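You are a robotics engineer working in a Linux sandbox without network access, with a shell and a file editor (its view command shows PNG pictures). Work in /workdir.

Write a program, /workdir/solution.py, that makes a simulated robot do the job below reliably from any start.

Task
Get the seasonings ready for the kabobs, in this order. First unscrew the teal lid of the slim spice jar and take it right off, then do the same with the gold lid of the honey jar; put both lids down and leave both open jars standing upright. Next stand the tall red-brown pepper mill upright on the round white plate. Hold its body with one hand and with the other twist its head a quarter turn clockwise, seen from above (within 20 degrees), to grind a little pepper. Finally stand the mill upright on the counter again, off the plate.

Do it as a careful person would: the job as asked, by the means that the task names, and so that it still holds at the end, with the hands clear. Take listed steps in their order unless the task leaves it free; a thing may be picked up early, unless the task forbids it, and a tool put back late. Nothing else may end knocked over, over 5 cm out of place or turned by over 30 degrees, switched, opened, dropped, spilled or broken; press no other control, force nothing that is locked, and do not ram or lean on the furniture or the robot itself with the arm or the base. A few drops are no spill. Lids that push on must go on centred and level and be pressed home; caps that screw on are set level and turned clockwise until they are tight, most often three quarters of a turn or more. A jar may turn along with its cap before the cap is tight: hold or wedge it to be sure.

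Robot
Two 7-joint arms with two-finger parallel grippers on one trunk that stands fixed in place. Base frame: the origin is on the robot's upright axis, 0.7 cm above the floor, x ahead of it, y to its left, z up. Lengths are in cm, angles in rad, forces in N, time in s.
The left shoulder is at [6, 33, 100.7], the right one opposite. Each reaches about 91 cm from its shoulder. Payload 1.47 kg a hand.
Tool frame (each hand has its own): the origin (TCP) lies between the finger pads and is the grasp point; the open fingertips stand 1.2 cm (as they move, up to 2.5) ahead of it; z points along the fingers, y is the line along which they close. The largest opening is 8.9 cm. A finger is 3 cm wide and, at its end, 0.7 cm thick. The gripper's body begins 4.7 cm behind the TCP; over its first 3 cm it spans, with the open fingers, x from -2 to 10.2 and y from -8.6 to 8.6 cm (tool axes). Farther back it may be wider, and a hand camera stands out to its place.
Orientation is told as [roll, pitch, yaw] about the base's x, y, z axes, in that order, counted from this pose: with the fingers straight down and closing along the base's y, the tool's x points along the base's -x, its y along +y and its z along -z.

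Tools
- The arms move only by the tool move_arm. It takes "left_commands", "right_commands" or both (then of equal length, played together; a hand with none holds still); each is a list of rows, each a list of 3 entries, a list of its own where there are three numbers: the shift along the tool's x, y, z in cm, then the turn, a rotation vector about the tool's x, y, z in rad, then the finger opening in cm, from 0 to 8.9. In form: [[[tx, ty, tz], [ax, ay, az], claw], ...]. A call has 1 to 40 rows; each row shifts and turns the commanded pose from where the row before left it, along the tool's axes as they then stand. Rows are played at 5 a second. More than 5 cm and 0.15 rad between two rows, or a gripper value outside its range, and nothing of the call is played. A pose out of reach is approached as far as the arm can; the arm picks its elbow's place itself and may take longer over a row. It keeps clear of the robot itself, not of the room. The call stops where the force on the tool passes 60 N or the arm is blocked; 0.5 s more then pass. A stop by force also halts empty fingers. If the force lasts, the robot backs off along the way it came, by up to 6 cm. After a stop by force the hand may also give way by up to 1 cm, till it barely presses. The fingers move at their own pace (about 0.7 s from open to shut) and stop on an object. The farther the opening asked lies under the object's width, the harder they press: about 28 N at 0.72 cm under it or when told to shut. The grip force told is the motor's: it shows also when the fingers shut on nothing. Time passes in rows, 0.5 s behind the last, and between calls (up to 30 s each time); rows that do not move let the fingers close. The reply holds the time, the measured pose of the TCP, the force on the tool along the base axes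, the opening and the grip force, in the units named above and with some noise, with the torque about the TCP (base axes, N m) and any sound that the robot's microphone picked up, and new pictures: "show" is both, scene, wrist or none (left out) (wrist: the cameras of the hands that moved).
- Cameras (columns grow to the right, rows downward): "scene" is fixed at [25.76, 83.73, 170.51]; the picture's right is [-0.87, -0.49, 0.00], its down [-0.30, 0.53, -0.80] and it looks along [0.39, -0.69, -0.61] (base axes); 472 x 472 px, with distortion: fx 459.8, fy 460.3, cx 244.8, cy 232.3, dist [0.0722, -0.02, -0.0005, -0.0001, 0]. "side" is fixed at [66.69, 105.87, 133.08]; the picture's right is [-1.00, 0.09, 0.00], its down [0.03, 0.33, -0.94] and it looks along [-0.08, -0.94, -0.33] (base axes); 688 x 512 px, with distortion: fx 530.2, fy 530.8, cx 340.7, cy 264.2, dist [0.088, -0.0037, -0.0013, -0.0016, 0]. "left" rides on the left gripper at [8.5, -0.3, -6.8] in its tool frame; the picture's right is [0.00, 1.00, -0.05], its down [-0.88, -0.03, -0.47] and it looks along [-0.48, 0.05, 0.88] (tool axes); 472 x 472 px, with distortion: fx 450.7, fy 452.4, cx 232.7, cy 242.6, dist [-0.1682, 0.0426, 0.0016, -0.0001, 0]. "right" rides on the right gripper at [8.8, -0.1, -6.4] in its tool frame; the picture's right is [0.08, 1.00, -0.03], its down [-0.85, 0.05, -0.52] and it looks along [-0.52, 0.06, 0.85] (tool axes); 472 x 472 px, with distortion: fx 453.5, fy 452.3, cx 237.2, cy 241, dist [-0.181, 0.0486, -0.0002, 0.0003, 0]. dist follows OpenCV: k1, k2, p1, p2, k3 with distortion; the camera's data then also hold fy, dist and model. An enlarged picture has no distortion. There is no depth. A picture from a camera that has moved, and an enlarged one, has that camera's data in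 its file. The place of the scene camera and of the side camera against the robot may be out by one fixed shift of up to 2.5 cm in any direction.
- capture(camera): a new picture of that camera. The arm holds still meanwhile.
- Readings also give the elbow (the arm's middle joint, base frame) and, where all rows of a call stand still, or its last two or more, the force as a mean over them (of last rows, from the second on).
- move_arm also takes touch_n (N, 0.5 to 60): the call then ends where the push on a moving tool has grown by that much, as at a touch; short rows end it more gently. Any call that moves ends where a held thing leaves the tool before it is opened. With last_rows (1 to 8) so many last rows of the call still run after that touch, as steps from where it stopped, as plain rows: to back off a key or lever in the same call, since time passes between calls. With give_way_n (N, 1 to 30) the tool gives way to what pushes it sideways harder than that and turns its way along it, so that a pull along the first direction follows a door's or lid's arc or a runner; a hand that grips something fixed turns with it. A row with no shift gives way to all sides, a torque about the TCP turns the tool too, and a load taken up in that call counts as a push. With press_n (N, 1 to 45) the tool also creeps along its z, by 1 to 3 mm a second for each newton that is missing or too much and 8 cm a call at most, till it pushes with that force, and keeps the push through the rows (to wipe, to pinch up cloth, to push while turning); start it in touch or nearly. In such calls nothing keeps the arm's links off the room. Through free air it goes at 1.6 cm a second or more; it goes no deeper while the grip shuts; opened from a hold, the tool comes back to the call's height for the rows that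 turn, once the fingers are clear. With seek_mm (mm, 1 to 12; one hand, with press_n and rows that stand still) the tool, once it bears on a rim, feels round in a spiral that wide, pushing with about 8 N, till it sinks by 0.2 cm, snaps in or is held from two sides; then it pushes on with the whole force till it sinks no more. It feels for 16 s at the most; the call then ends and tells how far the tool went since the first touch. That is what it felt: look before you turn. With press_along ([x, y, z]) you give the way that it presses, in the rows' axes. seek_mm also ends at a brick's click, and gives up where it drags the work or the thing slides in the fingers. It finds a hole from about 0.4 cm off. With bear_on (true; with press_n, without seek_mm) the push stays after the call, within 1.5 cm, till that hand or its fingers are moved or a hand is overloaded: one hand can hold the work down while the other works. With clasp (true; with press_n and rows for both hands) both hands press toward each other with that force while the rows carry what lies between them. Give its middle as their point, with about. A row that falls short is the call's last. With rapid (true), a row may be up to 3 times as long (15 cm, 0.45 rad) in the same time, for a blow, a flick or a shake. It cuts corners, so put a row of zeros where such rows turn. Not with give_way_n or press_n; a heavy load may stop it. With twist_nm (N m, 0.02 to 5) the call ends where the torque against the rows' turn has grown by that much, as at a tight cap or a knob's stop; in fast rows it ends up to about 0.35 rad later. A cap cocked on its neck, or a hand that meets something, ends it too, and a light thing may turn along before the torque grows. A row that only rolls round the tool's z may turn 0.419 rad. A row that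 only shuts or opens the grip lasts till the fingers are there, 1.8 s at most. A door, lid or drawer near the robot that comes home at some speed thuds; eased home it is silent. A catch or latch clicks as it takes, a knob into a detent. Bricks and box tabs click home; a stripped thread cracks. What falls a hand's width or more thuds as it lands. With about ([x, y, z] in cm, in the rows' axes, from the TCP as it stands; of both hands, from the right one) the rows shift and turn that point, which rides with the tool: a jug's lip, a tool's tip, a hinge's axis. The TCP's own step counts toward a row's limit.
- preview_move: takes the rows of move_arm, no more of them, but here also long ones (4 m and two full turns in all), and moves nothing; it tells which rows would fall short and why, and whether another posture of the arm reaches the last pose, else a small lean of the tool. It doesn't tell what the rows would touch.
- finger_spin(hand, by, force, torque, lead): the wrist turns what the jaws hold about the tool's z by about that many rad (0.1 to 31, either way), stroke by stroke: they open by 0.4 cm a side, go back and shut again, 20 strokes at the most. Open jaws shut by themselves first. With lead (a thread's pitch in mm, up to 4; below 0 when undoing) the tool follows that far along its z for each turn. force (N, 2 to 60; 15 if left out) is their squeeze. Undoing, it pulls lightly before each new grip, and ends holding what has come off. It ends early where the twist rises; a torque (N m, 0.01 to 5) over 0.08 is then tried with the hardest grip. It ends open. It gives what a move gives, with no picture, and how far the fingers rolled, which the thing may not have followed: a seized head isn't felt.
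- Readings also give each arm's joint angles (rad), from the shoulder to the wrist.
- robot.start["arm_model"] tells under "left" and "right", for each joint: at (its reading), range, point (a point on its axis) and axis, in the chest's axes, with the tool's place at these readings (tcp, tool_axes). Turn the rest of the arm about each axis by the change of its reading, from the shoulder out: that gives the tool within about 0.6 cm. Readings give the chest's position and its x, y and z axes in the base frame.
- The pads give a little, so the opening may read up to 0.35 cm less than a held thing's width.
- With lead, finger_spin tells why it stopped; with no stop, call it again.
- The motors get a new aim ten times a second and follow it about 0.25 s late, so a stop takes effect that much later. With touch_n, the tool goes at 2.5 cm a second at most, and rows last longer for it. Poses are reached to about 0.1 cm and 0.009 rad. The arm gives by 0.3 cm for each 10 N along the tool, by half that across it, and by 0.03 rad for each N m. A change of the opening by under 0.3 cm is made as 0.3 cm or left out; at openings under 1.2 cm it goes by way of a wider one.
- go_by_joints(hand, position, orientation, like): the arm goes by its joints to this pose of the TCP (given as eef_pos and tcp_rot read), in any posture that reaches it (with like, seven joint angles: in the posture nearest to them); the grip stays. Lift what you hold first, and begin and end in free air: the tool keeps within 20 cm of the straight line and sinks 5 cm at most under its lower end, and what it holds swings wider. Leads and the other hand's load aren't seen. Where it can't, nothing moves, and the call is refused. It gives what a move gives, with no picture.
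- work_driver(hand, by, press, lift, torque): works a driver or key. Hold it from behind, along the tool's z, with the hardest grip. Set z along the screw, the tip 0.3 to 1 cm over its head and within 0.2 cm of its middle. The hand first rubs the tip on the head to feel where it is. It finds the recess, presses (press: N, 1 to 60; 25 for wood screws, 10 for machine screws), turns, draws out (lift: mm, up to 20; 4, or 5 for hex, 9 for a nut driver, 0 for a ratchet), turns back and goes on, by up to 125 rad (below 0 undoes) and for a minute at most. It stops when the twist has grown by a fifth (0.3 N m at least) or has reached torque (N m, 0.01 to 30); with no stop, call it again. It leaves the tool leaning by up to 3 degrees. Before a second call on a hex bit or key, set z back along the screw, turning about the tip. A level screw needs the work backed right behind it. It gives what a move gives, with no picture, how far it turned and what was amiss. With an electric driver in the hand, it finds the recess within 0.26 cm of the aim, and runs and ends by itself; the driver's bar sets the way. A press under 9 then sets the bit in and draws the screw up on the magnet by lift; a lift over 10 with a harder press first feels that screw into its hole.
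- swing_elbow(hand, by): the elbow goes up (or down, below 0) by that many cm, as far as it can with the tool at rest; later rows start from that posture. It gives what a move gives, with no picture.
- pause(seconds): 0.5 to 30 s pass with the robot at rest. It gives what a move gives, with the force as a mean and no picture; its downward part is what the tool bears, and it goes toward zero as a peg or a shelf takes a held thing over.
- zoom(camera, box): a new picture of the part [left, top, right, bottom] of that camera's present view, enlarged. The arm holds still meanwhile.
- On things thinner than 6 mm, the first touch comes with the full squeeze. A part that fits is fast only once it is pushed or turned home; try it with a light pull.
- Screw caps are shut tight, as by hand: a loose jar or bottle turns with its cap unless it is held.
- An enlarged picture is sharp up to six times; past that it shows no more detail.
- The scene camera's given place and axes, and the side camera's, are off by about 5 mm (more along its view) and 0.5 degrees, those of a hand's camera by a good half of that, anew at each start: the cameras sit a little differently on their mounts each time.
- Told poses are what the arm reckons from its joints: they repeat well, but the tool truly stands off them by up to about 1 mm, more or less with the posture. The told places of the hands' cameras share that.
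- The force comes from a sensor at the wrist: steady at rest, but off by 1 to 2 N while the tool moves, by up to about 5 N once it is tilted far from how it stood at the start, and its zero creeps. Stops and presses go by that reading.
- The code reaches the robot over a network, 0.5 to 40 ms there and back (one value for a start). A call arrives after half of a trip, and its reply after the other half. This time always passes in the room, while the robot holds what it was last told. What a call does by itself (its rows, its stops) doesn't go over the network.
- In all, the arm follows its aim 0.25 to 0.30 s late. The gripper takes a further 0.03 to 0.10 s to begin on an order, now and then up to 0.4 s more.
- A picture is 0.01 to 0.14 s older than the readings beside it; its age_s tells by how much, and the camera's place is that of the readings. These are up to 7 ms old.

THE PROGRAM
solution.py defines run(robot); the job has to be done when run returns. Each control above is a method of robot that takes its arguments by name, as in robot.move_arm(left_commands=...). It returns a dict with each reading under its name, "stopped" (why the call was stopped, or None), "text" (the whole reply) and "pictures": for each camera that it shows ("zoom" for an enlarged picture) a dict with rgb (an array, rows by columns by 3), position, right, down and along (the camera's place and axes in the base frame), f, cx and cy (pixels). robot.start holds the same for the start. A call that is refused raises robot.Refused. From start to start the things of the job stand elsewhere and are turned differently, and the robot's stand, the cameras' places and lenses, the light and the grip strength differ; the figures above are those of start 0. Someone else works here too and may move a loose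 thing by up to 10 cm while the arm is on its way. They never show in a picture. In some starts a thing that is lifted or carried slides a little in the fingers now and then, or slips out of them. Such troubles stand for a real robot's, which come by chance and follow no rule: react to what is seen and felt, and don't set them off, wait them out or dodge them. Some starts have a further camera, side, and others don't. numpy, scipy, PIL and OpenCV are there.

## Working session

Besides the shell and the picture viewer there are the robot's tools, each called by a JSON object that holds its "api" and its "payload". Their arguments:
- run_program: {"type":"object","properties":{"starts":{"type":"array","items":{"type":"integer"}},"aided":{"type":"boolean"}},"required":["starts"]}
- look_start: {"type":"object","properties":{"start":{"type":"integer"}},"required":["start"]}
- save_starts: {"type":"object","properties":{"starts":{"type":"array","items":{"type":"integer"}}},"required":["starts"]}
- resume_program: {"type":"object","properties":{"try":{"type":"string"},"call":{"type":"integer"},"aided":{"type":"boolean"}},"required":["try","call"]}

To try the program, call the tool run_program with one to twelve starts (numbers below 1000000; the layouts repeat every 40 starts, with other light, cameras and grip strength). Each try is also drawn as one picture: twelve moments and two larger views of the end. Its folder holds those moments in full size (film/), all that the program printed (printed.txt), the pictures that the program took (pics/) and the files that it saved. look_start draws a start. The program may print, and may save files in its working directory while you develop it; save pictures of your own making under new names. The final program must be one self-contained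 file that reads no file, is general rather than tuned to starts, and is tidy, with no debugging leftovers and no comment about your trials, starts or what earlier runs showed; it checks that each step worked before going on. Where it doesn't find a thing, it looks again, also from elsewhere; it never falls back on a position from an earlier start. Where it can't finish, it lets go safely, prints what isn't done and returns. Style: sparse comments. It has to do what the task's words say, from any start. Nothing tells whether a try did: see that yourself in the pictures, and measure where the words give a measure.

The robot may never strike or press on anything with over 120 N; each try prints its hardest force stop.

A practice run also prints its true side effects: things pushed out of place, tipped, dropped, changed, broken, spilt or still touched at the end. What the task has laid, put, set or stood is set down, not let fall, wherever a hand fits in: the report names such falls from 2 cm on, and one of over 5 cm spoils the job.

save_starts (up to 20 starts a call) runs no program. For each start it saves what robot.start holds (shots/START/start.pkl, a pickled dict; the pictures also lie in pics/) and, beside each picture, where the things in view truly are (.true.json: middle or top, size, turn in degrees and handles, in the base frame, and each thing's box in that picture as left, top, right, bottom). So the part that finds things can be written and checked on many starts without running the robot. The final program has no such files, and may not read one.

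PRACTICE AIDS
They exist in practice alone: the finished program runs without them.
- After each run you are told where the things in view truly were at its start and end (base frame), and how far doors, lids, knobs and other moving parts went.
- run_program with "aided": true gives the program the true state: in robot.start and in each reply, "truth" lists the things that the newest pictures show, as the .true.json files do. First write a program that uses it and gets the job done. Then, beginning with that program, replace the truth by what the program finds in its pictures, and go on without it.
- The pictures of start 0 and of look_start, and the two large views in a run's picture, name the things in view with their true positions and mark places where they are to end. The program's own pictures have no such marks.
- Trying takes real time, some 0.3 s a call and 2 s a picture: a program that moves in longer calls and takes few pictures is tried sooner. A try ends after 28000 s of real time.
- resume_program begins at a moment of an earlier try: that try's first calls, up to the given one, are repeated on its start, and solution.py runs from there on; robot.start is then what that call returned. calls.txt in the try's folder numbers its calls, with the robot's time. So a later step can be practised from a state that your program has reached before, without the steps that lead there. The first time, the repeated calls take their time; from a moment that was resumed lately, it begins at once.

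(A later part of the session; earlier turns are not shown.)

```bash
cd /workdir && cat src/d_plan.py
```

```text
# ---------------------------------------------------------------- planning

STROKE = 76
QUARTER_TURN = 90
CARRY_LIFT = 1.3
PASSING_LIFT = 4.3
LID_LIFT = 2.5
CLUTTER_HEIGHT = 6
IN_PLACE = 3.5
MOVE_COST = 12
SKEWS = (0, -15, 15, -30, 30, -45, 45)


@dataclass(frozen=True)
class Grip:
    """How the fingers take a thing: TCP height over its foot, pitch, width there, TCP short of its axis."""
    height: float
    pitch: float
    width: float
    short: float = 0.0
    cost: float = 0.0

    @property
    def opening(self):
        return min(self.width + 3.6, WIDE_OPEN)


@dataclass(eq=False)
class Thing:
    name: str
    radius: float
    height: float
    shape: Shape
    carry_grips: tuple = ()
    hold_grip: Grip = None
    lid: object = None
    may_turn: float = 360.0
    turned: float = 0.0
    xy: np.ndarray = None
    home: np.ndarray = None
    floor: float = 0.0

    @property
    def mark(self):
        """The shape by which it is found, and that shape's height over the counter."""
        return (self.lid.shape, self.floor + LID_SEAT) if self.lid else (self.shape, self.floor)

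    @property
    def flat(self):
        return self.height < 2.5

    def gap(self, other, xy):
        """The room between this thing and the other one, if that stood at xy."""
        return length(xy - self.xy) - self.radius - other.radius

    def stray(self, xy):
        """How far xy is from where the thing stood before the robot first moved it."""
        return length(xy - (self.xy if self.home is None else self.home))


@dataclass
class Plan:
    """A step: its cost, the spheres that it sweeps and what the job needs to carry it out."""
    cost: float = np.inf
    step: str = ""
    details: tuple = ()
    sweep: tuple = ()


def cheapest(plans):
    return min(plans, key=lambda plan: plan.cost, default=Plan())


def tightness(clearance, least, roomy, weight):
    return np.where(clearance < least, np.inf, weight * ramp(clearance, roomy, least) ** 2)


def way_in(pose):
    """The poses by which the fingers come in along their axis: a first look, a last look, the grip."""
    back = -tool_axes(pose)[..., 2]
    way = np.stack([pose] * 3, -2)
    way[..., 0, :3] += 15 * back
    way[..., 0, 2] = np.maximum(way[..., 0, 2], pose[..., 2] + 11)
    way[..., 1, :3] += 7 * back
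    return way


def way_down(pose, heading):
    """The poses by which the fingers come from above, leaning along the heading while they are high."""
    way = pose[..., None, :] + [change(z=8, pitch=-15), change(z=2.6), change()]
    way[..., 0, 3] = heading
    return way


@contextmanager
def supposing(thing, xy):
    actual, thing.xy = thing.xy, xy
    yield
    thing.xy = actual


def gather(*spheres):
    return np.vstack([np.reshape(group, (-1, 4)) for group in spheres])


class Planner:
    """Chooses hands, headings and places from which each step has room."""

    def __init__(self, counter, arms, things):
        self.counter, self.arms, self.things = counter, arms, things
        *self.jars, self.mill, self.plate = things[:4]
        spots = counter.place(*np.mgrid[4:40:2, -110:110:2].reshape(2, -1, 1))
        reach = np.min([length(spots - arm.shoulder[:2]) for arm in arms], 0)
        usable = (counter.room_at(spots) > 0) & (reach < 88) & (spots[:, 0] > 0)
        self.spots, self.reach = spots[usable], reach[usable]
        self.doubts, self.tidied = {}, set()

    def other(self, arm):
        return self.arms[arm is self.arms[0]]

    def besides(self, *skipped):
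        return [thing for thing in self.things if thing not in skipped]

    def movable(self, *skipped):
        return [thing for thing in self.besides(self.plate, *skipped) if thing.carry_grips]

    def displaced(self, *skipped):
        """The things that have to go back to where they stood."""
        return [thing for thing in self.besides(*skipped)
                if thing in (self.plate, *self.jars) and thing.stray(thing.xy) > IN_PLACE]

    def doubt(self, *choice):
        return self.doubts.get(choice, 0.0)

    def grip_pose(self, arm, grip, skew, xy, floor=0.0):
        heading = arm.outward(xy) + skew
        return make_pose(xy - grip.short * unit(heading), self.counter.z + floor + grip.height, heading, grip.pitch)

    def carry_poses(self, thing, arm, grip, skew, xy):
        """The hand turns with the arm's swing, as far as the thing may be turned."""
        swing = arm.outward(xy) - arm.outward(thing.xy) + thing.turned
        return self.grip_pose(arm, grip, skew - swing + swing.clip(-thing.may_turn, thing.may_turn), xy, thing.floor)

    def clearance(self, spheres, thing, xy=None):
        xy = thing.xy if xy is None else xy
        beside = np.hypot(spheres[..., 0] - xy[..., :1], spheres[..., 1] - xy[..., 1:]) - thing.radius
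        above = spheres[..., 2] - self.counter.z - thing.floor - thing.height
        return (np.hypot(beside.clip(0), above.clip(0)) - spheres[..., 3]).min(-1)

    def pose_cost(self, arm, poses, gap, things):
        cost = tightness(arm.slack(poses), 0, 2.5, 3)
        able = np.isfinite(cost)
        spheres = arm.spheres(poses[able], gap)
        height, radii = spheres[..., 2] - self.counter.z, spheres[..., 3]
        over_top = np.hypot((-self.counter.depth(spheres) - 1.5).clip(0), height.clip(0)) - radii
        by_clutter = np.hypot(self.counter.room_at(spheres), (height - CLUTTER_HEIGHT).clip(0)) - radii
        cost[able] += tightness(over_top.min(-1), 0.3, 0.6, 1) + 3 * (ramp(by_clutter, 1, -2) ** 2).sum(-1)
        for thing in things:
            cost[able] += tightness(self.clearance(spheres, thing), 0.6, 3.5, 6)
        return cost

    def way_cost(self, arm, way, gap, things):
        poses = np.concatenate([way, (way[..., 1:, :] + way[..., :-1, :]) / 2], -2)
        cost = np.full(way.shape[:-2], np.inf)
        able = arm.slack(way).min(-1) > 0
        cost[able] = self.pose_cost(arm, poses[able], gap, things).max(-1)
        return cost

    def body_cost(self, thing, xy, things):
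        cost = 4 * ramp(self.counter.depth(xy), 7.5, 3) + 10 * ramp(self.counter.room_at(xy) - thing.radius, 3, -1) ** 2
        for other in things:
            squeeze = tightness(other.gap(thing, xy), min(1.2, other.gap(thing, thing.xy) - 0.1), 4, 6)
            cost = cost + (squeeze.clip(0, 14) if other.flat else squeeze)
        return cost

    def standing_cost(self, thing, xy, things, keep_free):
        cost = tightness(self.counter.depth(xy), 5.9, 10, 3)
        cost += tightness(self.counter.room_at(xy) - thing.radius, 2, 5, 4)
        for other in things:
            cost += tightness(other.gap(thing, xy), 2.2, 10, 4)
        for other in self.displaced(thing):
            cost += 1.5 * MOVE_COST * ramp(other.stray(xy) - other.radius - thing.radius, 4, 1)
        return cost + self.hindrance(thing, xy, keep_free)

    def hindrance(self, thing, xy, keep_free):
        return 2.5 * MOVE_COST * ramp(self.clearance(keep_free, thing, xy), 4, 1)

    def body_sweep(self, thing, path):
        return np.column_stack([at_height(path, self.counter.z + 1), np.full(len(path), thing.radius)])

    def carry(self, thing, goals, goal_cost, ignored=()):
        """The best way to take a thing low over the counter, round the others, to one of the goals."""
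        over_plate = thing is self.mill and (thing.floor > 0 or len(goals) == 1)
        things = self.besides(thing, *ignored, *[self.plate] * over_plate)
        goals, goal_cost = goals[np.isfinite(goal_cost)], goal_cost[np.isfinite(goal_cost)]
        if not len(goals):
            return Plan()
        nodes = np.vstack([thing.xy, self.spots, goals])
        a, b = cKDTree(nodes).query_pairs(3.2, output_type="ndarray").T
        body_cost = self.body_cost(thing, nodes, things)
        best = Plan()
        for grip, skew, arm in product(thing.carry_grips, SKEWS, self.arms):
            poses = self.carry_poses(thing, arm, grip, skew, nodes)
            fixed = MOVE_COST + grip.cost + 0.04 * abs(skew) + self.doubt(thing, arm, grip, skew)
            fixed += self.way_cost(arm, way_in(poses[:1]), grip.opening, things)[0]
            if fixed + goal_cost.min() >= best.cost:
                continue
            toll = 0.12 + 0.08 * (body_cost + self.pose_cost(arm, poses + change(z=CARRY_LIFT), grip.width, things))
            weights = (length(nodes[a] - nodes[b]) + 0.01) * (toll[a] + toll[b]) / 2
            ok = np.isfinite(weights)
            graph = csr_matrix((weights[ok], (a[ok], b[ok])), (len(nodes),) * 2)
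            travel, previous = dijkstra(graph, directed=False, indices=0, return_predecessors=True)
            leaving = self.way_cost(arm, way_in(poses[-len(goals):]), grip.opening, things)
            total = fixed + travel[-len(goals):] + leaving + goal_cost
            if total.min() < best.cost:
                route = [len(nodes) - len(goals) + total.argmin()]
                while route[0]:
                    route.insert(0, previous[route[0]])
                path = nodes[route]
                path[1:-1] = (path[:-2] + path[1:-1] + path[2:]) / 3
                sweep = gather(arm.spheres(poses[route], grip.width), self.body_sweep(thing, path),
                               arm.spheres(way_in(poses[[0, route[-1]]]), grip.opening))
                best = Plan(total.min(), "carry", (thing, arm, grip, skew, path), sweep)
        return best

    def home_spots(self, thing, things):
        goals = np.vstack([thing.home, self.spots[thing.stray(self.spots) < IN_PLACE - 0.8]])
        cost = 2 * thing.stray(goals) + tightness(self.counter.room_at(goals) - thing.radius, 0, 1.5, 3)
        for other in things:
            cost += tightness(other.gap(thing, goals), 0.6, 2, 3)
        return goals, cost

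    def put_aside(self, thing, keep_free, ignored=()):
        things = self.besides(thing, *ignored)
        goals, cost = self.spots, self.standing_cost(thing, self.spots, things, keep_free)
        cost += MOVE_COST * (thing in self.jars) + 0.2 * (self.reach - 68).clip(0)
        if thing in self.displaced():
            homes, home_cost = self.home_spots(thing, things)
            goals, cost = np.vstack([goals, homes]), np.r_[cost, home_cost + self.hindrance(thing, homes, keep_free)]
            cost -= MOVE_COST
        cost[self.clearance(keep_free, thing, goals) < 2.5] = np.inf
        return self.carry(thing, goals, cost, ignored)

    def put_back(self, thing, ignored=()):
        if thing is self.plate:
            return self.slide(thing.home[None], np.zeros(1), ignored)
        return self.carry(thing, *self.home_spots(thing, self.besides(thing, *ignored)), ignored)

    def lid_way(self, arm, jar, xy, holder_heading):
        """Down to the lid and through one stroke, with the hand's camera turned away from the holder."""
        z = self.counter.z + LID_SEAT + 0.1 + fingertip(2 * jar.lid.radius)
        first, last = holder_heading - STROKE / 2, holder_heading + STROKE / 2
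        way = way_down(make_pose(xy, z, first, 90), np.clip(arm.outward(xy), first, last))
        return np.concatenate([way, way[..., -1:, :] + [change(heading=STROKE / 2), change(heading=STROKE)]], -2)

    def lid_route(self, arm, start, other_hand, jar, things, keep_free):
        """The poses that take a lid from over its jar to just over a free place."""
        width, distance = 2 * jar.lid.radius, length(self.spots - start[:2])
        cost = self.standing_cost(jar.lid, self.spots, things, keep_free)
        cost += 0.2 * distance + tightness(distance - jar.radius - jar.lid.radius, 2.5, 6, 3)
        order = np.argsort(cost)[:150]
        spots, cost, distance = self.spots[order], cost[order], distance[order]
        aside = (spots - start[:2]) * (1 - 0.8 * (1 - 10 / distance.clip(1)).clip(0))[:, None]
        plans = []
        for heading in start[3] + np.arange(-120, 31, 30):
            turned = np.clip(heading, start[3] - STROKE, start[3])
            route = np.stack(np.broadcast_arrays(
                make_pose(start[:2], start[2], turned, 90), make_pose(start[:2] + aside, start[2] - 1, turned, 90),
                make_pose(spots, self.counter.z + fingertip(width) + 1.8, heading, 90)), 1)
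            route[:, 1:, 4] -= np.clip(3 * (1.5 - arm.slack(route[:, 1:])), 0, [25, 12])
            poses = np.concatenate([np.linspace(route[:, k], route[:, k + 1], 5, axis=1)[:, 1:] for k in (0, 1)], 1)
            total = cost + self.pose_cost(arm, poses, width + 1.5, things).max(1)
            total += 0.01 * abs(heading - start[3]) + 0.2 * (90 - route[:, 2, 4])
            for k in np.argsort(total):
                if total[k] >= cheapest(plans).cost:
                    break
                spheres = arm.spheres(poses[k], width + 1.5)
                apart = length(spheres[1:, :, None, :3] - other_hand[:, :3]) - spheres[1:, :, 3:] - other_hand[:, 3]
                least = min(apart.min(), self.clearance(spheres[3:], jar, start[:2]).min())
                plans.append(Plan(total[k] + tightness(least, 0.7, 2.5, 5), "", route[k], gather(spheres)))
        return cheapest(plans)

    def opening(self, jar, keep_free, ignored=()):
        """Opens the jar where it stands, or first takes it to where both hands get at it."""
        things, grip = self.besides(jar, *ignored), jar.hold_grip
        spots = np.vstack([jar.xy, self.spots])
        lid_room = self.standing_cost(jar.lid, self.spots, things, keep_free).clip(0, MOVE_COST)
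        near = cKDTree(self.spots)
        choices, costs = list(product(self.arms, SKEWS)), []
        for holder, skew in choices:
            turner, hold = self.other(holder), self.grip_pose(holder, grip, skew, spots)
            cost = self.way_cost(holder, way_in(hold), grip.opening, things)
            cost += self.way_cost(turner, self.lid_way(turner, jar, spots, hold[:, 3]), WIDE_OPEN, things)
            beside = spots[:, None] + 11 * unit(hold[:, 3:4] + np.arange(-90, 91, 30))
            cost += 0.5 * lid_room[near.query(beside)[1]].min(1)
            costs.append(cost + 0.04 * abs(skew) + self.doubt(jar, holder, grip, skew))
        work, picks = np.min(costs, 0), np.argmin(costs, 0)

        def unscrewing(k):
            holder, skew = choices[picks[k]]
            turner, hold = self.other(holder), self.grip_pose(holder, grip, skew, spots[k])
            way = self.lid_way(turner, jar, spots[k], hold[3])
            lid = self.lid_route(turner, way[-1] + change(z=LID_LIFT), holder.spheres(hold, grip.width),
                                 jar, things, keep_free)
            sweep = gather(holder.spheres(way_in(hold), grip.opening), turner.spheres(way, WIDE_OPEN), lid.sweep)
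            return Plan(0.5 * max(lid.cost - MOVE_COST, 0), "unscrew", (jar, holder, grip, skew), sweep)

        best = unscrewing(0)
        best.cost += work[0] + self.hindrance(jar, spots[:1], keep_free)[0] * (jar.home is None)
        goal_cost = work[1:] + self.standing_cost(jar, self.spots, things, keep_free)
        goal_cost += 0.5 * MOVE_COST * (jar.stray(self.spots) > IN_PLACE - 0.8)
        for _ in range(4):
            moved = self.carry(jar, self.spots, goal_cost, ignored)
            if moved.cost >= best.cost:
                break
            goal = moved.details[-1][-1]
            there = unscrewing(length(spots - goal).argmin())
            moved.cost, moved.sweep = moved.cost + there.cost, gather(moved.sweep, there.sweep)
            best = cheapest([best, moved])
            if there.cost < 2:
                break
            goal_cost[length(self.spots - goal) < 4.5] += there.cost
        return best

    def head_way(self, arm, xy, pitch, skew):
        """Down to the mill's head and through the quarter turn, clockwise from above."""
        heading = arm.outward(xy) + skew
        start = make_pose(xy, self.counter.z + PLATE_FLOOR + HEAD_HEIGHT + 0.6, heading + QUARTER_TURN / 2, pitch)
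        way = way_down(start, heading)
        return np.concatenate([way, way[..., -1:, :] - np.outer([0.5, 1], change(heading=QUARTER_TURN))], -2)

    def grinding_cost(self, xy, things):
        """For each place of the mill: the cost of grinding there, and the hands' best choices."""
        grip, costs, picks = self.mill.hold_grip, [], []
        turns = list(product((90, 75, 62), (0, -25, 25)))
        for holder in self.arms:
            turner = self.other(holder)
            hold = np.array([self.way_cost(holder, way_in(self.grip_pose(holder, grip, skew, xy, PLATE_FLOOR)),
                                           grip.opening, things)
                             + 0.04 * abs(skew) + self.doubt(self.mill, holder, grip, skew) for skew in SKEWS])
            turn = np.array([self.way_cost(turner, self.head_way(turner, xy, pitch, skew), WIDE_OPEN, things)
                             + 0.04 * (90 - pitch + abs(skew)) for pitch, skew in turns])
            stretch = tightness(87.5 - length(xy - holder.shoulder[:2]), 0, 5, 8)
            costs.append(hold.min(0) + turn.min(0) + stretch)
            picks.append([(holder, grip, SKEWS[h], turns[t]) for h, t in zip(hold.argmin(0), turn.argmin(0))])
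        return np.min(costs, 0), [picks[arm][k] for k, arm in enumerate(np.argmin(costs, 0))]

    def slide(self, goals, goal_cost, ignored=()):
        """The best straight drag of the plate, under two fingertips, to one of the goals."""
        plate, things = self.plate, self.besides(self.plate, *ignored)
        paths = np.linspace(np.broadcast_to(plate.xy, goals.shape), goals, 9, axis=1)
        room = self.counter.room_at(paths)
        cost = goal_cost + MOVE_COST + 0.25 * length(goals - plate.xy)
        cost = cost + 3 * (np.minimum(room[:, [0, -1]].min(1), plate.radius + 1) - room.min(1)).clip(0)
        for thing in things:
            gaps = thing.gap(plate, paths)
            cost = cost + tightness(gaps[:, 1:].min(1), min(0.8, gaps[0, 0] - 0.1), 3.5, 6)
        plans = []
        for arm, grip, skew in product(self.arms, plate.carry_grips, SKEWS[:5]):
            poses = make_pose(paths, self.counter.z + grip.height, arm.outward(paths[:, 4:5]) + skew, grip.pitch)
            total = cost + self.way_cost(arm, poses[:, ::4], grip.width, things) + 0.04 * abs(skew) + grip.cost
            total += self.way_cost(arm, way_in(poses[:, [0, -1]]), grip.width, things).max(1)
            k = total.argmin()
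            plans.append(Plan(total[k] + self.doubt(plate, arm, grip, skew), "slide", (plate, arm, grip, skew, goals[k]),
                              gather(self.body_sweep(plate, paths[k]), arm.spheres(poses[k], grip.width))))
        return cheapest(plans)

    def grinding(self, ignored=()):
        """Grinds where the plate lies, or first slides the plate to where both hands get at it."""
        plate, mill = self.plate, self.mill
        fits = (self.counter.depth(self.spots) > plate.radius - 0.5) & \
            (self.counter.room_at(self.spots) > plate.radius + 1.5)
        spots = np.vstack([plate.xy, self.spots[fits]]) if mill.floor == 0 else mill.xy[None]
        costs, picks = self.grinding_cost(spots, self.besides(mill, plate, *ignored))

        def sweep(k):
            holder, grip, skew, _ = picks[k]
            hold = self.grip_pose(holder, grip, skew, spots[k], PLATE_FLOOR)
            return gather(holder.spheres(way_in(hold), grip.opening), self.body_sweep(plate, spots[k:k + 1]))

        here = Plan(costs[0], "grind", (mill, *picks[0]), sweep(0))
        if mill.floor > 0:
            return here
        slid = self.slide(spots, costs + MOVE_COST / 2, ignored)
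        if here.cost <= slid.cost:
            return here
        slid.sweep = gather(slid.sweep, sweep(length(spots - slid.details[-1]).argmin()))
        return slid

    def grinding_room(self):
        plan = self.grinding(self.movable())
        return plan.sweep if np.isfinite(plan.cost) else self.body_sweep(self.plate, self.plate.xy[None])

    def onto_plate(self, ignored=()):
        return self.carry(self.mill, self.plate.xy[None], np.zeros(1), ignored)

    def cost_ahead(self, keep_free):
        """What the next part of the job costs with nothing set aside."""
        for jar in self.jars:
            if jar.lid:
                return self.opening(jar, keep_free).cost
        plan = self.grinding()
        with supposing(self.plate, plan.details[-1] if plan.step == "slide" else self.plate.xy):
            return plan.cost + self.onto_plate().cost

    def tidying(self, keep_free):
        """Puts an open jar back at once, if it is no more in the way there than where it stands."""
        all_open = not any(jar.lid for jar in self.jars)
        for jar in self.displaced(self.plate, *self.tidied):
            if all_open or not jar.lid and self.clearance(keep_free, jar, jar.home) > 2.5:
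                plan = self.put_back(jar)
                with supposing(jar, jar.home):
                    then = self.cost_ahead(keep_free) if np.isfinite(plan.cost) else np.inf
                if then < self.cost_ahead(keep_free) + MOVE_COST / 2:
                    return plan
        return None

    def with_room(self, make_plan, subject, keep_free):
        """The plan itself or, where other things are in its way, one that sets one of them aside."""
        loose = self.movable(subject)
        direct, ideal = make_plan(()), make_plan(loose)
        if direct.cost <= ideal.cost + 1.5 * MOVE_COST:
            return direct
        options = [direct]
        for thing in loose:
            for plan, extra in ((make_plan([thing]), 0), (ideal, 2 * MOVE_COST)):
                worthwhile = plan.cost + extra + MOVE_COST < cheapest(options).cost
                if worthwhile and self.clearance(plan.sweep, thing) < 2.5:
                    aside = self.put_aside(thing, gather(plan.sweep, keep_free))
                    aside.cost += plan.cost + extra
                    options.append(aside)
        return cheapest(options)
```

```bash
cd /workdir && cat src/e_job.py
```

```text
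# ---------------------------------------------------------------- the job

class Moved(Setback):
    """A thing is no longer where it was."""


def make_jar(name, profile, colour, lid_radius, lid_height):
    radius, tip = profile[1][1], fingertip(2 * lid_radius)
    lid = Thing(f"lid of the {name}", lid_radius, lid_height,
                Shape(colour, [(0, lid_radius), (lid_height - 0.05, lid_radius)]),
                (Grip(tip + 0.7, 80, 2 * lid_radius, 0.3), Grip(tip + 1.0, 62, 2 * lid_radius, 0.3, 2)))
    grips = Grip(4.6, 25, 2 * radius, 0.5), Grip(6.6, 50, 2 * radius, 0.6, 3), Grip(6.8, 68, 2 * radius, 0.35, 4)
    return Thing(name, radius, LID_SEAT + lid_height, Shape(None, profile), grips,
                 Grip(5.2, 12, 2 * radius, 0.5), lid, may_turn=20)


class Job:
    def __init__(self, robot):
        readings = dict(robot.start)
        self.arms = [Arm(robot, readings, "left"), Arm(robot, readings, "right")]
        self.counter = Counter()
        self.jars = [make_jar("spice jar", SPICE_PROFILE, "teal", 1.95, 1.8),
                     make_jar("honey jar", HONEY_PROFILE, "gold", 2.95, 1.4)]
        self.mill = Thing("pepper mill", 2.9, 24.3, Shape("red", MILL_PROFILE),
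                          (Grip(11.5, 14, 3.9, 0.3), Grip(16.3, 25, 4.4, 0.3, 1),
                           Grip(HEAD_HEIGHT + 0.3, 50, 5.6, 0.2, 9), Grip(HEAD_HEIGHT + 0.4, 68, 5.6, 0.1, 9)),
                          Grip(7, 14, 4.6, 0.4))
        self.plate = Thing("plate", 9.6, 2.0, Shape("white", [(1.9, 9.6)], 0.05),
                           (Grip(3.3, 60, 5.0), Grip(3.3, 48, 5.0, cost=2)))
        self.bowl = Thing("bowl", 12.6, 11.5, Shape(None, [(11.4, 12.6)], 0.03))
        self.things = [*self.jars, self.mill, self.plate]
        self.planner = None
        self.seen = set()
        self.lost = []
        self.ground = 0.0
        self.close_looks = {"left": 0, "right": 0}

    # Getting about

    def hover(self, arm, pose):
        """The pose above this one at which the whole arm passes over the tallest thing."""
        spheres = arm.spheres(pose, WIDE_OPEN)
        rise = self.counter.z + self.mill.height + 3.5 - (spheres[:, 2] - spheres[:, 3]).min()
        pose = pose + change(z=max(rise, 0))
        while length(arm.wrists(pose)) > 63:
            pose = pose - change(*unit(bearing(arm.wrists(pose))))
        return pose

    def travel(self, arm, goal, opening=WIDE_OPEN, settle=0):
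        leaving, arm.way_out = list(arm.way_out), []
        start = self.hover(arm, leaving[-1] if leaving else arm.pose)
        if leaving or start[2] > arm.pose[2] + 1:
            arm.move(*leaving, start, speed=20)
        arm.opening = opening
        arm.move(*arm.arc(start, self.hover(arm, goal)), goal, settle=settle)

    def rest_pose(self, arm):
        heading = 30 * np.sign(arm.shoulder[1])
        return make_pose(arm.shoulder[:2] + 43 * unit(heading), self.counter.z + 36, heading, 52)

    def park(self, arm):
        rest = self.rest_pose(arm)
        if length(arm.pose - rest) > 3:
            self.travel(arm, rest)
        if abs(arm.read("joint angles")[[2, 4, 6]]).max() > 1.5:
            arm.swing_to(rest)

    def other(self, arm):
        return self.arms[arm is self.arms[0]]

    def let_go(self):
        """Sets down whatever is carried, and takes both hands away, the higher one first."""
        for arm in sorted(self.arms, key=lambda arm: -arm.pose[2]):
            try:
                if arm.load and arm.read("finger_gap") > 1:
                    self.touch_down(arm)
            except Setback as trouble:
                print(f"While setting down: {trouble}")
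            try:
                if arm.load:
                    self.release(arm)
                elif arm.opening == 0 and arm.read("finger_gap") > 1:
                    arm.jaws(arm.read("finger_gap") + 2.5)
                self.park(arm)
            except Setback as trouble:
                print(f"While backing off: {trouble}")

    # Looking

    def nearest_arm(self, xy):
        return min(self.arms, key=lambda arm: length(xy - arm.shoulder[:2]))

    def overlook(self, xy, arm, short=0):
        """A picture of this place from high up, with the camera this far short of it or farther."""
        distance, heading = length(xy - arm.shoulder[:2]), arm.outward(xy)
        reach = np.clip(distance - short, 36, 65)
        pose = make_pose(arm.shoulder[:2] + reach * unit(heading), self.counter.z + 47, heading,
                         bearing(np.array([distance - reach, 47])) - 31)
        pose[:3] -= tool_axes(pose) @ arm.camera
        other = self.other(arm)
        if len(other.way_out) or (other.pose[1] - pose[1]) * np.sign(other.shoulder[1]) < 30:
            self.park(other)
        self.travel(arm, pose, settle=2)
        view = arm.photograph()
        view.remount(self.counter.mounts[arm.name])
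        return view

    def survey(self, offset):
        counter, looked = self.counter, []

        def look_at(points):
            for xy in sorted(points, key=lambda xy: (xy[1] > 0, abs(xy[1]))):
                arm = self.nearest_arm(xy)
                in_range = length(xy - arm.shoulder[:2]) < 88 and abs(xy[1]) < 80 and xy[0] > 12
                if in_range and all(length(xy - earlier) > 9 for earlier in looked):
                    counter.register(self.overlook(xy, arm), keep=True)
                    looked.append(xy)
            counter.adjust()
            counter.trace()

        look_at(np.array([[64, 24], [64, 8], [64, -8], [64, -24], [64, -40]]) - offset)
        look_at([counter.place(13 + 12 * (k % 2) - offset, 12 * k + offset) for k in range(-7, 8)])
        views = counter.views[-len(looked):]
        for view in views:
            view.balance(counter.colour(view.hand))
        for thing in (*self.things, self.bowl):
            if thing.xy is None:
                self.locate(thing, views)

    def locate(self, thing, views, within=np.inf):
        shape, height = thing.mark
        feet, expected = at_height(self.counter.places(), self.counter.z + height), None
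        if thing.xy is not None:
            expected = at_height(thing.xy, self.counter.z + height)
            feet = feet[length(feet - expected) < within]
        found = shape.find(views, feet, expected)
        if found:
            thing.xy = found[0][:2]
            if thing is self.plate:
                thing.radius = found[1] * shape.radii[0]
        return bool(found)

    def look_for(self, thing):
        """Finds a thing from above. In a new place it has to show twice, from different sides."""
        busy = [arm for arm in self.arms if len(arm.way_out) and length(thing.xy - arm.shoulder[:2]) < 88]
        along, sighted = unit(bearing(self.counter.inward) + 90), False
        for shift, short in ((0, 10), (0, 26), (9, 0), (-9, 0), (0, 40), (22, 15), (-22, 15), (0, 0)):
            before, xy = thing.xy, thing.xy + (0.5 if sighted else 1) * shift * along
            view = self.overlook(xy, busy.pop() if busy else self.nearest_arm(xy), short)
            view.balance(self.counter.colour(view.hand))
            for other in self.things:
                if other is not thing and other not in self.seen:
                    self.notice(other, view)
            if self.locate(thing, [view], 16 + abs(shift)):
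                if length(thing.xy - before) < 1.5:
                    self.seen.add(thing)
                    return
                sighted = True
        if thing.lid or thing in (self.mill, self.plate):
            raise Setback(f"the {thing.name} was not found")
        self.things.remove(thing)
        self.lost.append(thing)

    def notice(self, thing, view):
        """Counts a thing as seen if the view happens to show it well, in its place."""
        shape, height = thing.mark
        foot = at_height(thing.xy, self.counter.z + height)
        if view.shows(view.project(foot + shape.rings[:, ::5])).mean() > 0.7:
            score, found, _ = shape.fit([view], foot)
            if score > 0.4 and length(found - foot) < 0.7:
                self.seen.add(thing)

    def confirm(self, arm, thing):
        view, before = arm.photograph(), thing.xy
        view.remount(self.counter.mounts[arm.name])
        if self.close_looks[arm.name] < 4:
            self.close_looks[arm.name] += 1
            self.counter.register(view, keep=False)
            self.counter.adjust()
            view.remount(self.counter.mounts[arm.name])
        view.balance(self.counter.colour(arm.name))
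        if not self.locate(thing, [view], 13) or length(thing.xy - before) > 1.5:
            thing.xy = before
            raise Moved(f"the {thing.name} is not where it was")

    # Handling

    def shut_on(self, arm, width, name):
        gap = arm.jaws(0)
        if abs(gap - width) > 0.65:
            raise Setback(f"the fingers closed to {gap:.1f} cm, which is not the {name}")

    def take(self, thing, arm, grip, skew):
        def way():
            return way_in(self.planner.grip_pose(arm, grip, skew, thing.xy, thing.floor))

        self.park(self.other(arm))
        self.travel(arm, way()[0], grip.opening, settle=2)
        self.confirm(arm, thing)
        arm.way_out = way()[:1]
        arm.move(way()[1], speed=15, settle=2)
        arm.expect(way()[1])
        self.confirm(arm, thing)
        arm.way_out = way()[1::-1]
        arm.move(*way()[1:], speed=9)
        arm.expect(way()[2])
        self.shut_on(arm, grip.width, thing.name)

    def touch_down(self, arm):
        if not arm.lower(arm.pose[2] - self.counter.z - 1.5):
            raise Setback(f"nothing was felt under the {arm.load.name}")

    def release(self, arm):
        pose, gap = arm.pose, arm.read("finger_gap")
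        arm.way_out = way_in(pose)[1::-1] if pose[4] < 75 else [pose + change(z=3)]
        arm.load.xy, arm.load = pose[:2], None
        if gap > 1:
            arm.jaws(gap + (3 if pose[4] < 75 else 1.5))

    def carry(self, thing, arm, grip, skew, path):
        self.take(thing, arm, grip, skew)
        path, start = np.vstack([thing.xy, path[1:]]), arm.pose
        crossed = [other for other in self.planner.besides(thing) if other.flat and other.gap(thing, path).min() < 2.5]
        lift = PASSING_LIFT if crossed else CARRY_LIFT
        poses = self.planner.carry_poses(thing, arm, grip, skew, path) + change(z=lift - thing.floor)
        arm.load, thing.home = thing, path[0] if thing.home is None else thing.home
        arm.move(poses[0], speed=5)
        arm.move(*poses[1:], speed=14.5)
        arm.expect(poses[-1])
        if abs(arm.read("finger_gap") - grip.width) > 0.9:
            raise Setback(f"the {thing.name} slipped in the fingers")
        self.touch_down(arm)
        floor = thing.floor + arm.pose[2] - start[2]
        if length(path[-1] - self.plate.xy) < 3 and abs(floor - PLATE_FLOOR) > 0.45:
            arm.move(poses[-1], speed=5)
            arm.move(*poses[-2::-1], speed=14.5)
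            raise Moved(f"the {thing.name} did not come down on the plate's floor")
        thing.turned += arm.pose[3] - start[3]
        self.release(arm)
        thing.xy = path[-1]
        if not thing.lid:
            self.planner.tidied.add(thing)

    def slide(self, plate, arm, grip, skew, goal):
        def press():
            return make_pose(plate.xy, self.counter.z + grip.height, heading, grip.pitch)

        heading = arm.outward((plate.xy + goal) / 2) + skew
        self.park(self.other(arm))
        self.travel(arm, press() + change(z=9), grip.width, settle=2)
        self.confirm(arm, plate)
        arm.move(press() + change(z=1.5), speed=12)
        if not arm.lower(3) or abs(arm.pose[2] - press()[2]) > 0.8:
            raise Moved("the plate's floor was not felt")
        pose, start = arm.pose, plate.xy
        self.confirm(arm, plate)
        plate.home = start if plate.home is None else plate.home
        drag = arm.rows([pose + change(*(goal - start))], tool_axes(pose), 5, 38)
        try:
            arm.play(arm.still(4) + drag, press_n=15, press_along=(-tool_axes(pose)[2]).tolist())
        finally:
            plate.xy = arm.pose[:2]
        arm.opening += 0.6
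        arm.nudge(change(z=3), speed=10)
        arm.way_out = [arm.pose]

    def centre_on_load(self, arm, rest):
        """Gives way along the closing line, so that the two hands do not pull against each other."""
        across = arm.tool[:2, 1]
        push = (arm.read("wrist_force") - rest)[:2] @ across
        return change(*(across * np.clip(0.04 * push, -0.4, 0.4))) if abs(push) > 2 else change()

    def twist_off(self, arm, lid):
        """Turns the lid anticlockwise, stroke by stroke, until a light pull lifts it away."""
        width = 2 * lid.radius
        for _ in range(16):
            rest = arm.read("wrist_force")
            self.shut_on(arm, width, lid.name)
            arm.nudge(self.centre_on_load(arm, rest) + change(z=0.05, heading=STROKE))
            seat, back = arm.pose[2], 0.7
            arm.nudge(change(z=back), speed=2)
            if arm.read("wrist_force")[2] > rest[2] - 2.2:
                if not arm.nudge(change(z=LID_LIFT - back), speed=2.5, touch_n=6):
                    break
                back = arm.pose[2] - seat
            arm.nudge(change(z=-back))
            arm.jaws(width + 1.4)
            arm.play([[[0, 0, 0], [0, 0, np.radians(STROKE) / 4], arm.opening]] * 4)
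        if abs(arm.read("finger_gap") - width) > 0.65:
            raise Setback(f"the {lid.name} has not come off")

    def unscrew(self, jar, holder, grip, skew):
        planner, lid, turner = self.planner, jar.lid, self.other(holder)
        self.take(jar, holder, grip, skew)
        self.confirm(holder, jar)
        way = planner.lid_way(turner, jar, jar.xy, holder.pose[3])
        self.travel(turner, way[0], 2 * lid.radius + 1.8)
        turner.way_out = way[1::-1]
        turner.move(way[1], speed=12)
        turner.expect(way[1])
        if turner.nudge(way[2] - turner.pose, speed=2.5, touch_n=6):
            raise Setback(f"the fingers met something over the {jar.name}")
        self.twist_off(turner, lid)
        route = planner.lid_route(turner, turner.pose, holder.spheres(holder.pose, grip.width), jar,
                                  planner.besides(jar), planner.grinding_room()).details
        if not len(route):
            turner.lower(LID_LIFT + 1)
            raise Setback(f"there is no room for the {lid.name}")
        jar.lid, lid.xy, turner.load = None, route[-1][:2], lid
        self.things.append(lid)
        turner.move(*route, speed=14)
        if abs(turner.read("finger_gap") - 2 * lid.radius) > 0.65:
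            raise Setback(f"the {lid.name} slipped out of the fingers")
        for _ in range(3):
            if turner.pose[2] > route[-1][2] - 1:
                self.touch_down(turner)
        self.release(turner)
        turner.way_out.append(route[1])
        self.park(turner)
        holder.jaws(grip.opening)

    def grind(self, mill, holder, grip, skew, turn):
        turner = self.other(holder)
        self.take(mill, holder, grip, skew)
        way = self.planner.head_way(turner, mill.xy, *turn)
        self.travel(turner, way[0], HEAD_WIDTH + 2)
        turner.way_out = way[1::-1]
        turner.move(*way[1:3], speed=8)
        turner.expect(way[2])
        rest = turner.read("wrist_force")
        self.shut_on(turner, HEAD_WIDTH, "mill's head")
        start = turner.pose[3] - holder.pose[3]
        try:
            turner.nudge(self.centre_on_load(turner, rest) - change(heading=QUARTER_TURN - self.ground), turn_speed=30)
        finally:
            self.ground += start - (turner.pose[3] - holder.pose[3])
            turner.way_out = way_down(turner.pose, way[0][3])[1::-1]
        turner.jaws(HEAD_WIDTH + 2)
        self.park(turner)
        holder.jaws(grip.opening)

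    # The order of work

    def next_plan(self):
        """The plan for the first thing that is still to do, if there is one."""
        planner, mill, plate = self.planner, self.mill, self.plate
        mill.floor = PLATE_FLOOR if length(mill.xy - plate.xy) < plate.radius else 0.0
        if self.ground < QUARTER_TURN - 8:
            room = planner.grinding_room()
            plan = None if mill.floor else planner.tidying(room)
            if plan:
                return plan
            for jar in self.jars:
                if jar.lid:
                    return planner.with_room(partial(planner.opening, jar, room), jar, room)
            plan = planner.with_room(planner.grinding, mill if mill.floor else None, room[:0])
            if plan.step == "grind" and np.isfinite(plan.cost) and length(mill.xy - plate.xy) > 2.2:
                return planner.with_room(planner.onto_plate, mill, plan.sweep)
            return plan
        room = planner.body_sweep(plate, np.linspace(plate.xy, plate.xy if plate.home is None else plate.home, 9))
        if plate.gap(mill, mill.xy) < 0.5:
            return planner.with_room(partial(planner.put_aside, mill, room), mill, room)
        plans = [planner.with_room(partial(planner.put_back, thing), thing, room) for thing in planner.displaced()]
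        return cheapest(plans) if plans else None

    def checked_plan(self):
        """The next plan, once all things near it have been seen in their places; at the end, all things."""
        while True:
            plan, places = self.next_plan(), {thing: thing.xy for thing in self.things}
            for thing in places:
                near = plan is None or np.isinf(plan.cost) or self.planner.clearance(plan.sweep, thing) < 12
                if near and thing not in self.seen:
                    self.look_for(thing)
            if all(length(thing.xy - xy) < 0.8 and thing in self.things for thing, xy in places.items()):
                return plan

    def begin(self):
        for arm in sorted(self.arms, key=lambda arm: -arm.pose[1] * arm.shoulder[1]):
            rest = self.rest_pose(arm) + change(z=3)
            arm.nudge(change(z=max(rest[2] - arm.pose[2], 0)), speed=15)
            arm.swing_to(rest)
        for offset in (0, 6, -6):
            self.survey(offset)
            missing = [thing.name for thing in self.things if thing.xy is None]
            if not missing:
                break
        else:
            raise Setback(f"the {missing[0]} was not found")
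        self.counter.chart(self.things)
        if self.bowl.xy is not None:
            self.things.append(self.bowl)
        self.planner = Planner(self.counter, self.arms, self.things)
        self.seen = {self.bowl}

    def work(self):
        self.begin()
        doubts, setbacks = self.planner.doubts, 0
        for _ in range(40):
            plan = self.checked_plan()
            if plan is None:
                return
            if np.isinf(plan.cost) or setbacks > 10:
                break
            try:
                getattr(self, plan.step)(*plan.details)
            except Setback as trouble:
                print(f"Setback: {trouble}")
                setbacks += 1
                doubts[plan.details[:4]] = doubts.get(plan.details[:4], 0) + (1.5 if isinstance(trouble, Moved) else 4)
                self.let_go()
            self.seen = {self.bowl}
            self.mill.floor = PLATE_FLOOR if length(self.mill.xy - self.plate.xy) < self.plate.radius else 0.0
            self.look_for(self.things[-1] if plan.step == "unscrew" and not plan.details[0].lid else plan.details[0])
        raise Setback("no way was found to go on")

    def undone(self):
        left = [f"the {jar.name} is not open" for jar in self.jars if jar.lid]
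        left += [f"the {thing.name} was not seen standing on the counter" for thing in self.lost]
        if self.ground < QUARTER_TURN - 8:
            left.append("the pepper is not ground")
        if self.mill.floor:
            left.append("the mill is still on the plate")
        if self.planner:
            left += [f"the {thing.name} is not back in its place" for thing in self.planner.displaced()]
        return left


def run(robot):
    job = Job(robot)
    try:
        job.work()
    except Setback as trouble:
        print(f"Cannot go on: {trouble}")
    job.let_go()
    undone = job.undone()
    print("Not done: " + "; ".join(undone) if undone else "Done.")
```

```bash
cd /workdir && ls; ls dev; cat dev/build.sh dev/keep.py dev/log.py dev/t_fit.py /tmp/a.py; ls -d */ | head -50; free -m; nproc; df -h . | tail -1
```

```text
__pycache__
dev
pics
runs
shots
solution.py
src
src_v1
src_v2
start0
tab.py
base0.py
build.sh
carries.py
e1.py
e10.py
e2.py
e3.py
e4.py
e5.py
e6.py
e7.py
e8.py
e9.py
ed.py
fix.py
keep.py
lg.sh
log.py
looks.py
mont.py
rect.py
sum.py
t_close.py
t_fit.py
t_plan.py
t_see.py
v1.py
v2.py
v3.py
v4.py
v_at.py
v_fit.py
#!/bin/bash
cd /workdir
if [ "$1" = "final" ]; then cat src/[a-e]_*.py > solution.py; else cat src/[a-e]_*.py dev/log.py $@ > solution.py; fi
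python -m py_compile solution.py && wc -l solution.py

import pickle as _pickle
_vinit = View.__init__
def _keep_init(self, picture, hand, tcp, tool, gap):
    _vinit(self, picture, hand, tcp, tool, gap)
    self.raw = dict(picture={**{k: v for k, v in picture.items() if k != 'rgb'}, 'png': cv2.imencode('.png', np.asarray(picture['rgb'], np.uint8))[1]}, hand=hand, tcp=tcp, tool=tool, gap=gap)
View.__init__ = _keep_init
_bal = View.balance
def _keep_bal(self, rgb):
    _bal(self, rgb); self.raw['counter_rgb'] = rgb
View.balance = _keep_bal
_locate2 = Job.locate
_KEEP = open('looks.pkl', 'wb')
def _keep_locate(self, thing, views, *a, **k):
    prior = thing.xy
    ok = _locate2(self, thing, views, *a, **k)
    t = _T.get(_NAMES.get(thing.name))
    if len(views) == 1 or thing is self.jars[0]:
        _pickle.dump(dict(name=thing.name, lidded=bool(thing.lid), prior=prior, floor=thing.floor, args=a, z=self.counter.z, mounts=dict(self.counter.mounts), inward=self.counter.inward, edge=self.counter.edge,
                          views=[v.raw for v in views], truth=dict(_T), known={x.name: x.xy for x in self.things}, opened=[j.name for j in self.jars if not j.lid], time=_R.get('time'), ok=ok, xy=thing.xy), _KEEP); _KEEP.flush()
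    if _FIX and t and thing.mark[0] is not None and (not ok or length(thing.xy - t['centre'][:2]) > 0.6):
        _say('TRUTH USED', thing.name, ok, _f(thing.xy) if ok else '', _f(t['centre']))
        thing.xy = np.array(t['centre'][:2]); ok = True
    return ok
Job.locate = _keep_locate
_FIX = False


# ---- development logging
import time as _time
_R = {}
def _f(v): return '(' + ' '.join('%.1f' % x for x in np.ravel(v)) + ')'
def _f2(v): return '(' + ' '.join('%.2f' % x for x in np.ravel(v)) + ')'
_LOG = open('log.txt', 'w')
def _log(*a):
    print('%6.1f' % _R.get('time', 0), *a, file=_LOG, flush=True)
_print = print
def _say(*a):
    _log('##', *a); _print('%.0f' % _R.get('time', 0), *a)
_call = Arm.call
_T = {}
_N = [0]
def _logged_call(self, control, **kw):
    try:
        r = _call(self, control, **kw)
    except Setback as e:
        _log('REFUSED', control, e); raise
    _N[0] += 1
    _R.update({k: v for k, v in r.items() if k == 'time'})
    for t in (r.get('truth') or []):
        if isinstance(t, dict) and 'name' in t: _T[t['name']] = t
    if control == 'capture':
        _log('#%d' % _N[0], self.name, 'capture')
    else:
        n = len(kw.get(self.name + '_commands', []))
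        _log('#%d' % _N[0], self.name[0], control[:4], n, {k: v for k, v in kw.items() if k.endswith('_n') or k.endswith('_nm')} or '', _f2(self.pose), 'gap %.2f' % self.read('finger_gap'),
             'F', _f(self.read('wrist_force')), 'T', _f2(self.read('torque')), 'q', _f(self.read('joint angles')), r.get('stopped') or '',
             ' '.join(l for l in r['text'].split('\n') if 'sound' in l.lower() or 'heard' in l.lower()))
    return r
Arm.call = _logged_call
_NAMES = {'spice jar': 'spice jar', 'honey jar': 'honey jar', 'pepper mill': 'pepper mill', 'plate': 'side plate'}
_locate = Job.locate
def _logged_locate(self, thing, *a, **k):
    ok = _locate(self, thing, *a, **k)
    t = _T.get(_NAMES.get(thing.name))
    _log('   locate', thing.name, ok, _f2(thing.xy) if thing.xy is not None else None, 'ERR ' + _f2(thing.xy - t['centre'][:2]) if t and ok and 'centre' in t else '', 'z %.2f' % self.counter.z)
    return ok
Job.locate = _logged_locate
_fit = Shape.fit
def _logged_fit(self, views, foot):
    r = _fit(self, views, foot)
    if r[0] > 0.2: _log('      fit', self.colour, 'share %.2f' % r[0], _f2(r[1]), 'dz %.2f' % (r[1][2] - foot[2]), 'size %.3f' % r[2])
    return r
Shape.fit = _logged_fit
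_next = Job.next_plan
def _logged_next(self):
    t0 = _time.process_time()
    p = _next(self)
    if p is not None and p.details:
        d = p.details
        _log('## plan', p.step, 'c%.0f' % p.cost, d[0].name, d[1].name, 'h%.1f p%d' % (d[2].height, d[2].pitch), d[3], _f(d[0].xy), _f(np.reshape(d[4], (-1, 2))[-1]) if len(d) > 4 else '', 'cpu %.0f' % (_time.process_time() - t0))
    return p
Job.next_plan = _logged_next

def print(*a, **k):
    if 'file' in k: _print(*a, **k)
    else: _say(*a)
import os
exec(open('dev/t_close.py').read())
SP=Shape(None,[(0.1,2.0),(0.4,2.13),(7.0,2.13),(8.0,1.6),(9.9,1.6)]); HO=Shape(None,[(0.1,3.2),(0.6,3.47),(6.6,3.47),(7.8,2.6),(9.5,2.6)])
J=Job(NS(start=START))
def one(run):
    out=[]
    for i,L in enumerate(load(run)):
        vs=[view(L,k) for k in range(len(L['views']))]
        K=J.counter; K.z,K.inward,K.edge=L['z'],L['inward'],L['edge']
        for th in J.things[:4]:
            t=L['truth'].get(NAMES[th.name]); op=th.name in L['opened']
            if not t or (os.environ.get("OPEN") and not op): continue
            d=np.array(t['centre'])-vs[0].eye
            if len(vs)==1 and not(th.name==L['name'] and d@vs[0].axes[:,2]/length(d)>0.87 or op and d@vs[0].axes[:,2]/length(d)>0.93): continue
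            th.floor=0.65*(th is J.mill and t['foot_top_z'][0]-L['truth']['long counter']['top'][2]>0.3) if 'long counter' in L['truth'] else L['floor']*(th is J.mill)
            sh,h=th.mark
            if op: sh,h=(SP if th is J.jars[0] else HO),0
            P=K.xy[::4,::4].reshape(-1,2); dd=K.depth(P); P=P[(dd>0)&(dd<45)]
            if len(vs)==1: c=t['centre'][:2]+np.random.default_rng(i).uniform(-.5,.5,2); P=np.vstack([c,P[length(P-c)<13]])
            t0=time.process_time(); C=[(sh.votes(vs,f[None])[0] if sh.colour else 0,s,f,z) for s,f,z in sh.candidates(vs,at_height(P,K.z+h),at_height(P[0],K.z+h) if len(vs)==1 else None)]
            out.append((run,i,L['time'],th.name+' open'*op+' plate'*(th.floor>0)+' survey'*(len(vs)>1),length(d),[(v,s,length(f[:2]-t['centre'][:2]),f[2]-K.z-h,z) for v,s,f,z in C],time.process_time()-t0))
    return out
if __name__=='__main__':
    from multiprocessing import Pool
    with Pool(2) as p: R=sum(p.map(one,runs(*sys.argv[1:])),[])
    pickle.dump(R,open('/tmp/fits.pkl','wb'))
    np.set_printoptions(precision=2,suppress=True,linewidth=200)
    for n in sorted({r[3] for r in R}):
        Q=[r for r in R if r[3]==n]; T=[];F=[]
        for r in Q:
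            good=[c for c in r[5] if c[2]<1]; g=max(good,key=lambda c:c[1]) if good else (0,0,9,0,1); T.append(g)
            bad=[c for c in r[5] if c[2]>=1]; b=max(bad,key=lambda c:c[1]) if bad else (0,0,9,0,1); F.append(b)
            if g[2]>0.4 or b[1]>g[1]-0.1: print('    !',r[0],r[1],r[2],'d%.0f'%r[4],np.array(g),np.array(b))
        T=np.array(T);F=np.array(F); pc=lambda x,q:np.percentile(x,q)
        print(n,len(Q),'votes',pc(T[:,0],[0,10,50]),'score',pc(T[:,1],[0,10,50]),'err',pc(T[:,2],[50,90,100]),'dz %.2f size %.3f'%(np.median(T[:,3]),np.median(T[:,4])),'FALSE votes',pc(F[:,0],[100]),'score',pc(F[:,1],[90,100]),'cpu %.1f'%np.mean([r[6] for r in Q]))
exec(open('dev/t_close.py').read())
import json,resource,tracemalloc
def rss(t): print(t,resource.getrusage(0).ru_maxrss//1024,'MB',round(time.process_time(),1))
rss('start')
J=Job(NS(start=START)); K=J.counter
Ls=load('016_start12'); L=Ls[0]; vs=[view(L,k) for k in range(len(L['views']))]; rss('views %d'%len(vs))
for v in vs: K.register(v,True)
rss('reg'); K.adjust(); rss('adj'); K.trace(); rss('trace')
for t in J.things+[J.bowl]: J.locate(t,vs); rss(t.name)
K.chart(J.things); J.things.append(J.bowl); J.planner=Planner(K,J.arms,J.things); J.next_plan(); rss('plan')
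p=json.load(open('runs/016_start12/pics/205_right.json')); print({k:p[k] for k in p if k in('position','f','fx')})
p['rgb']=cv2.imread('runs/016_start12/pics/205_right.png')[...,::-1]; pose=np.array([54.96,-31.58,102.93,-31.42,50.01])
v=View(p,'right',pose[:3],tool_axes(pose),7.89); K.register(v,False); K.adjust(); v.remount(K.mounts['right']); v.balance(K.colour('right'))
t=J.jars[0]; t.lid=None; t.xy=np.array([59.33,-34.26]); print(J.locate(t,[v],13),t.xy); rss('end')
__pycache__/
dev/
pics/
runs/
shots/
src/
src_v1/
src_v2/
start0/
               total        used        free      shared  buff/cache   available
Mem:            3983         283        3775          13          97        3700
Swap:              0           0           0
2
/dev/vda        252G  2.8G   79G   4% /
```

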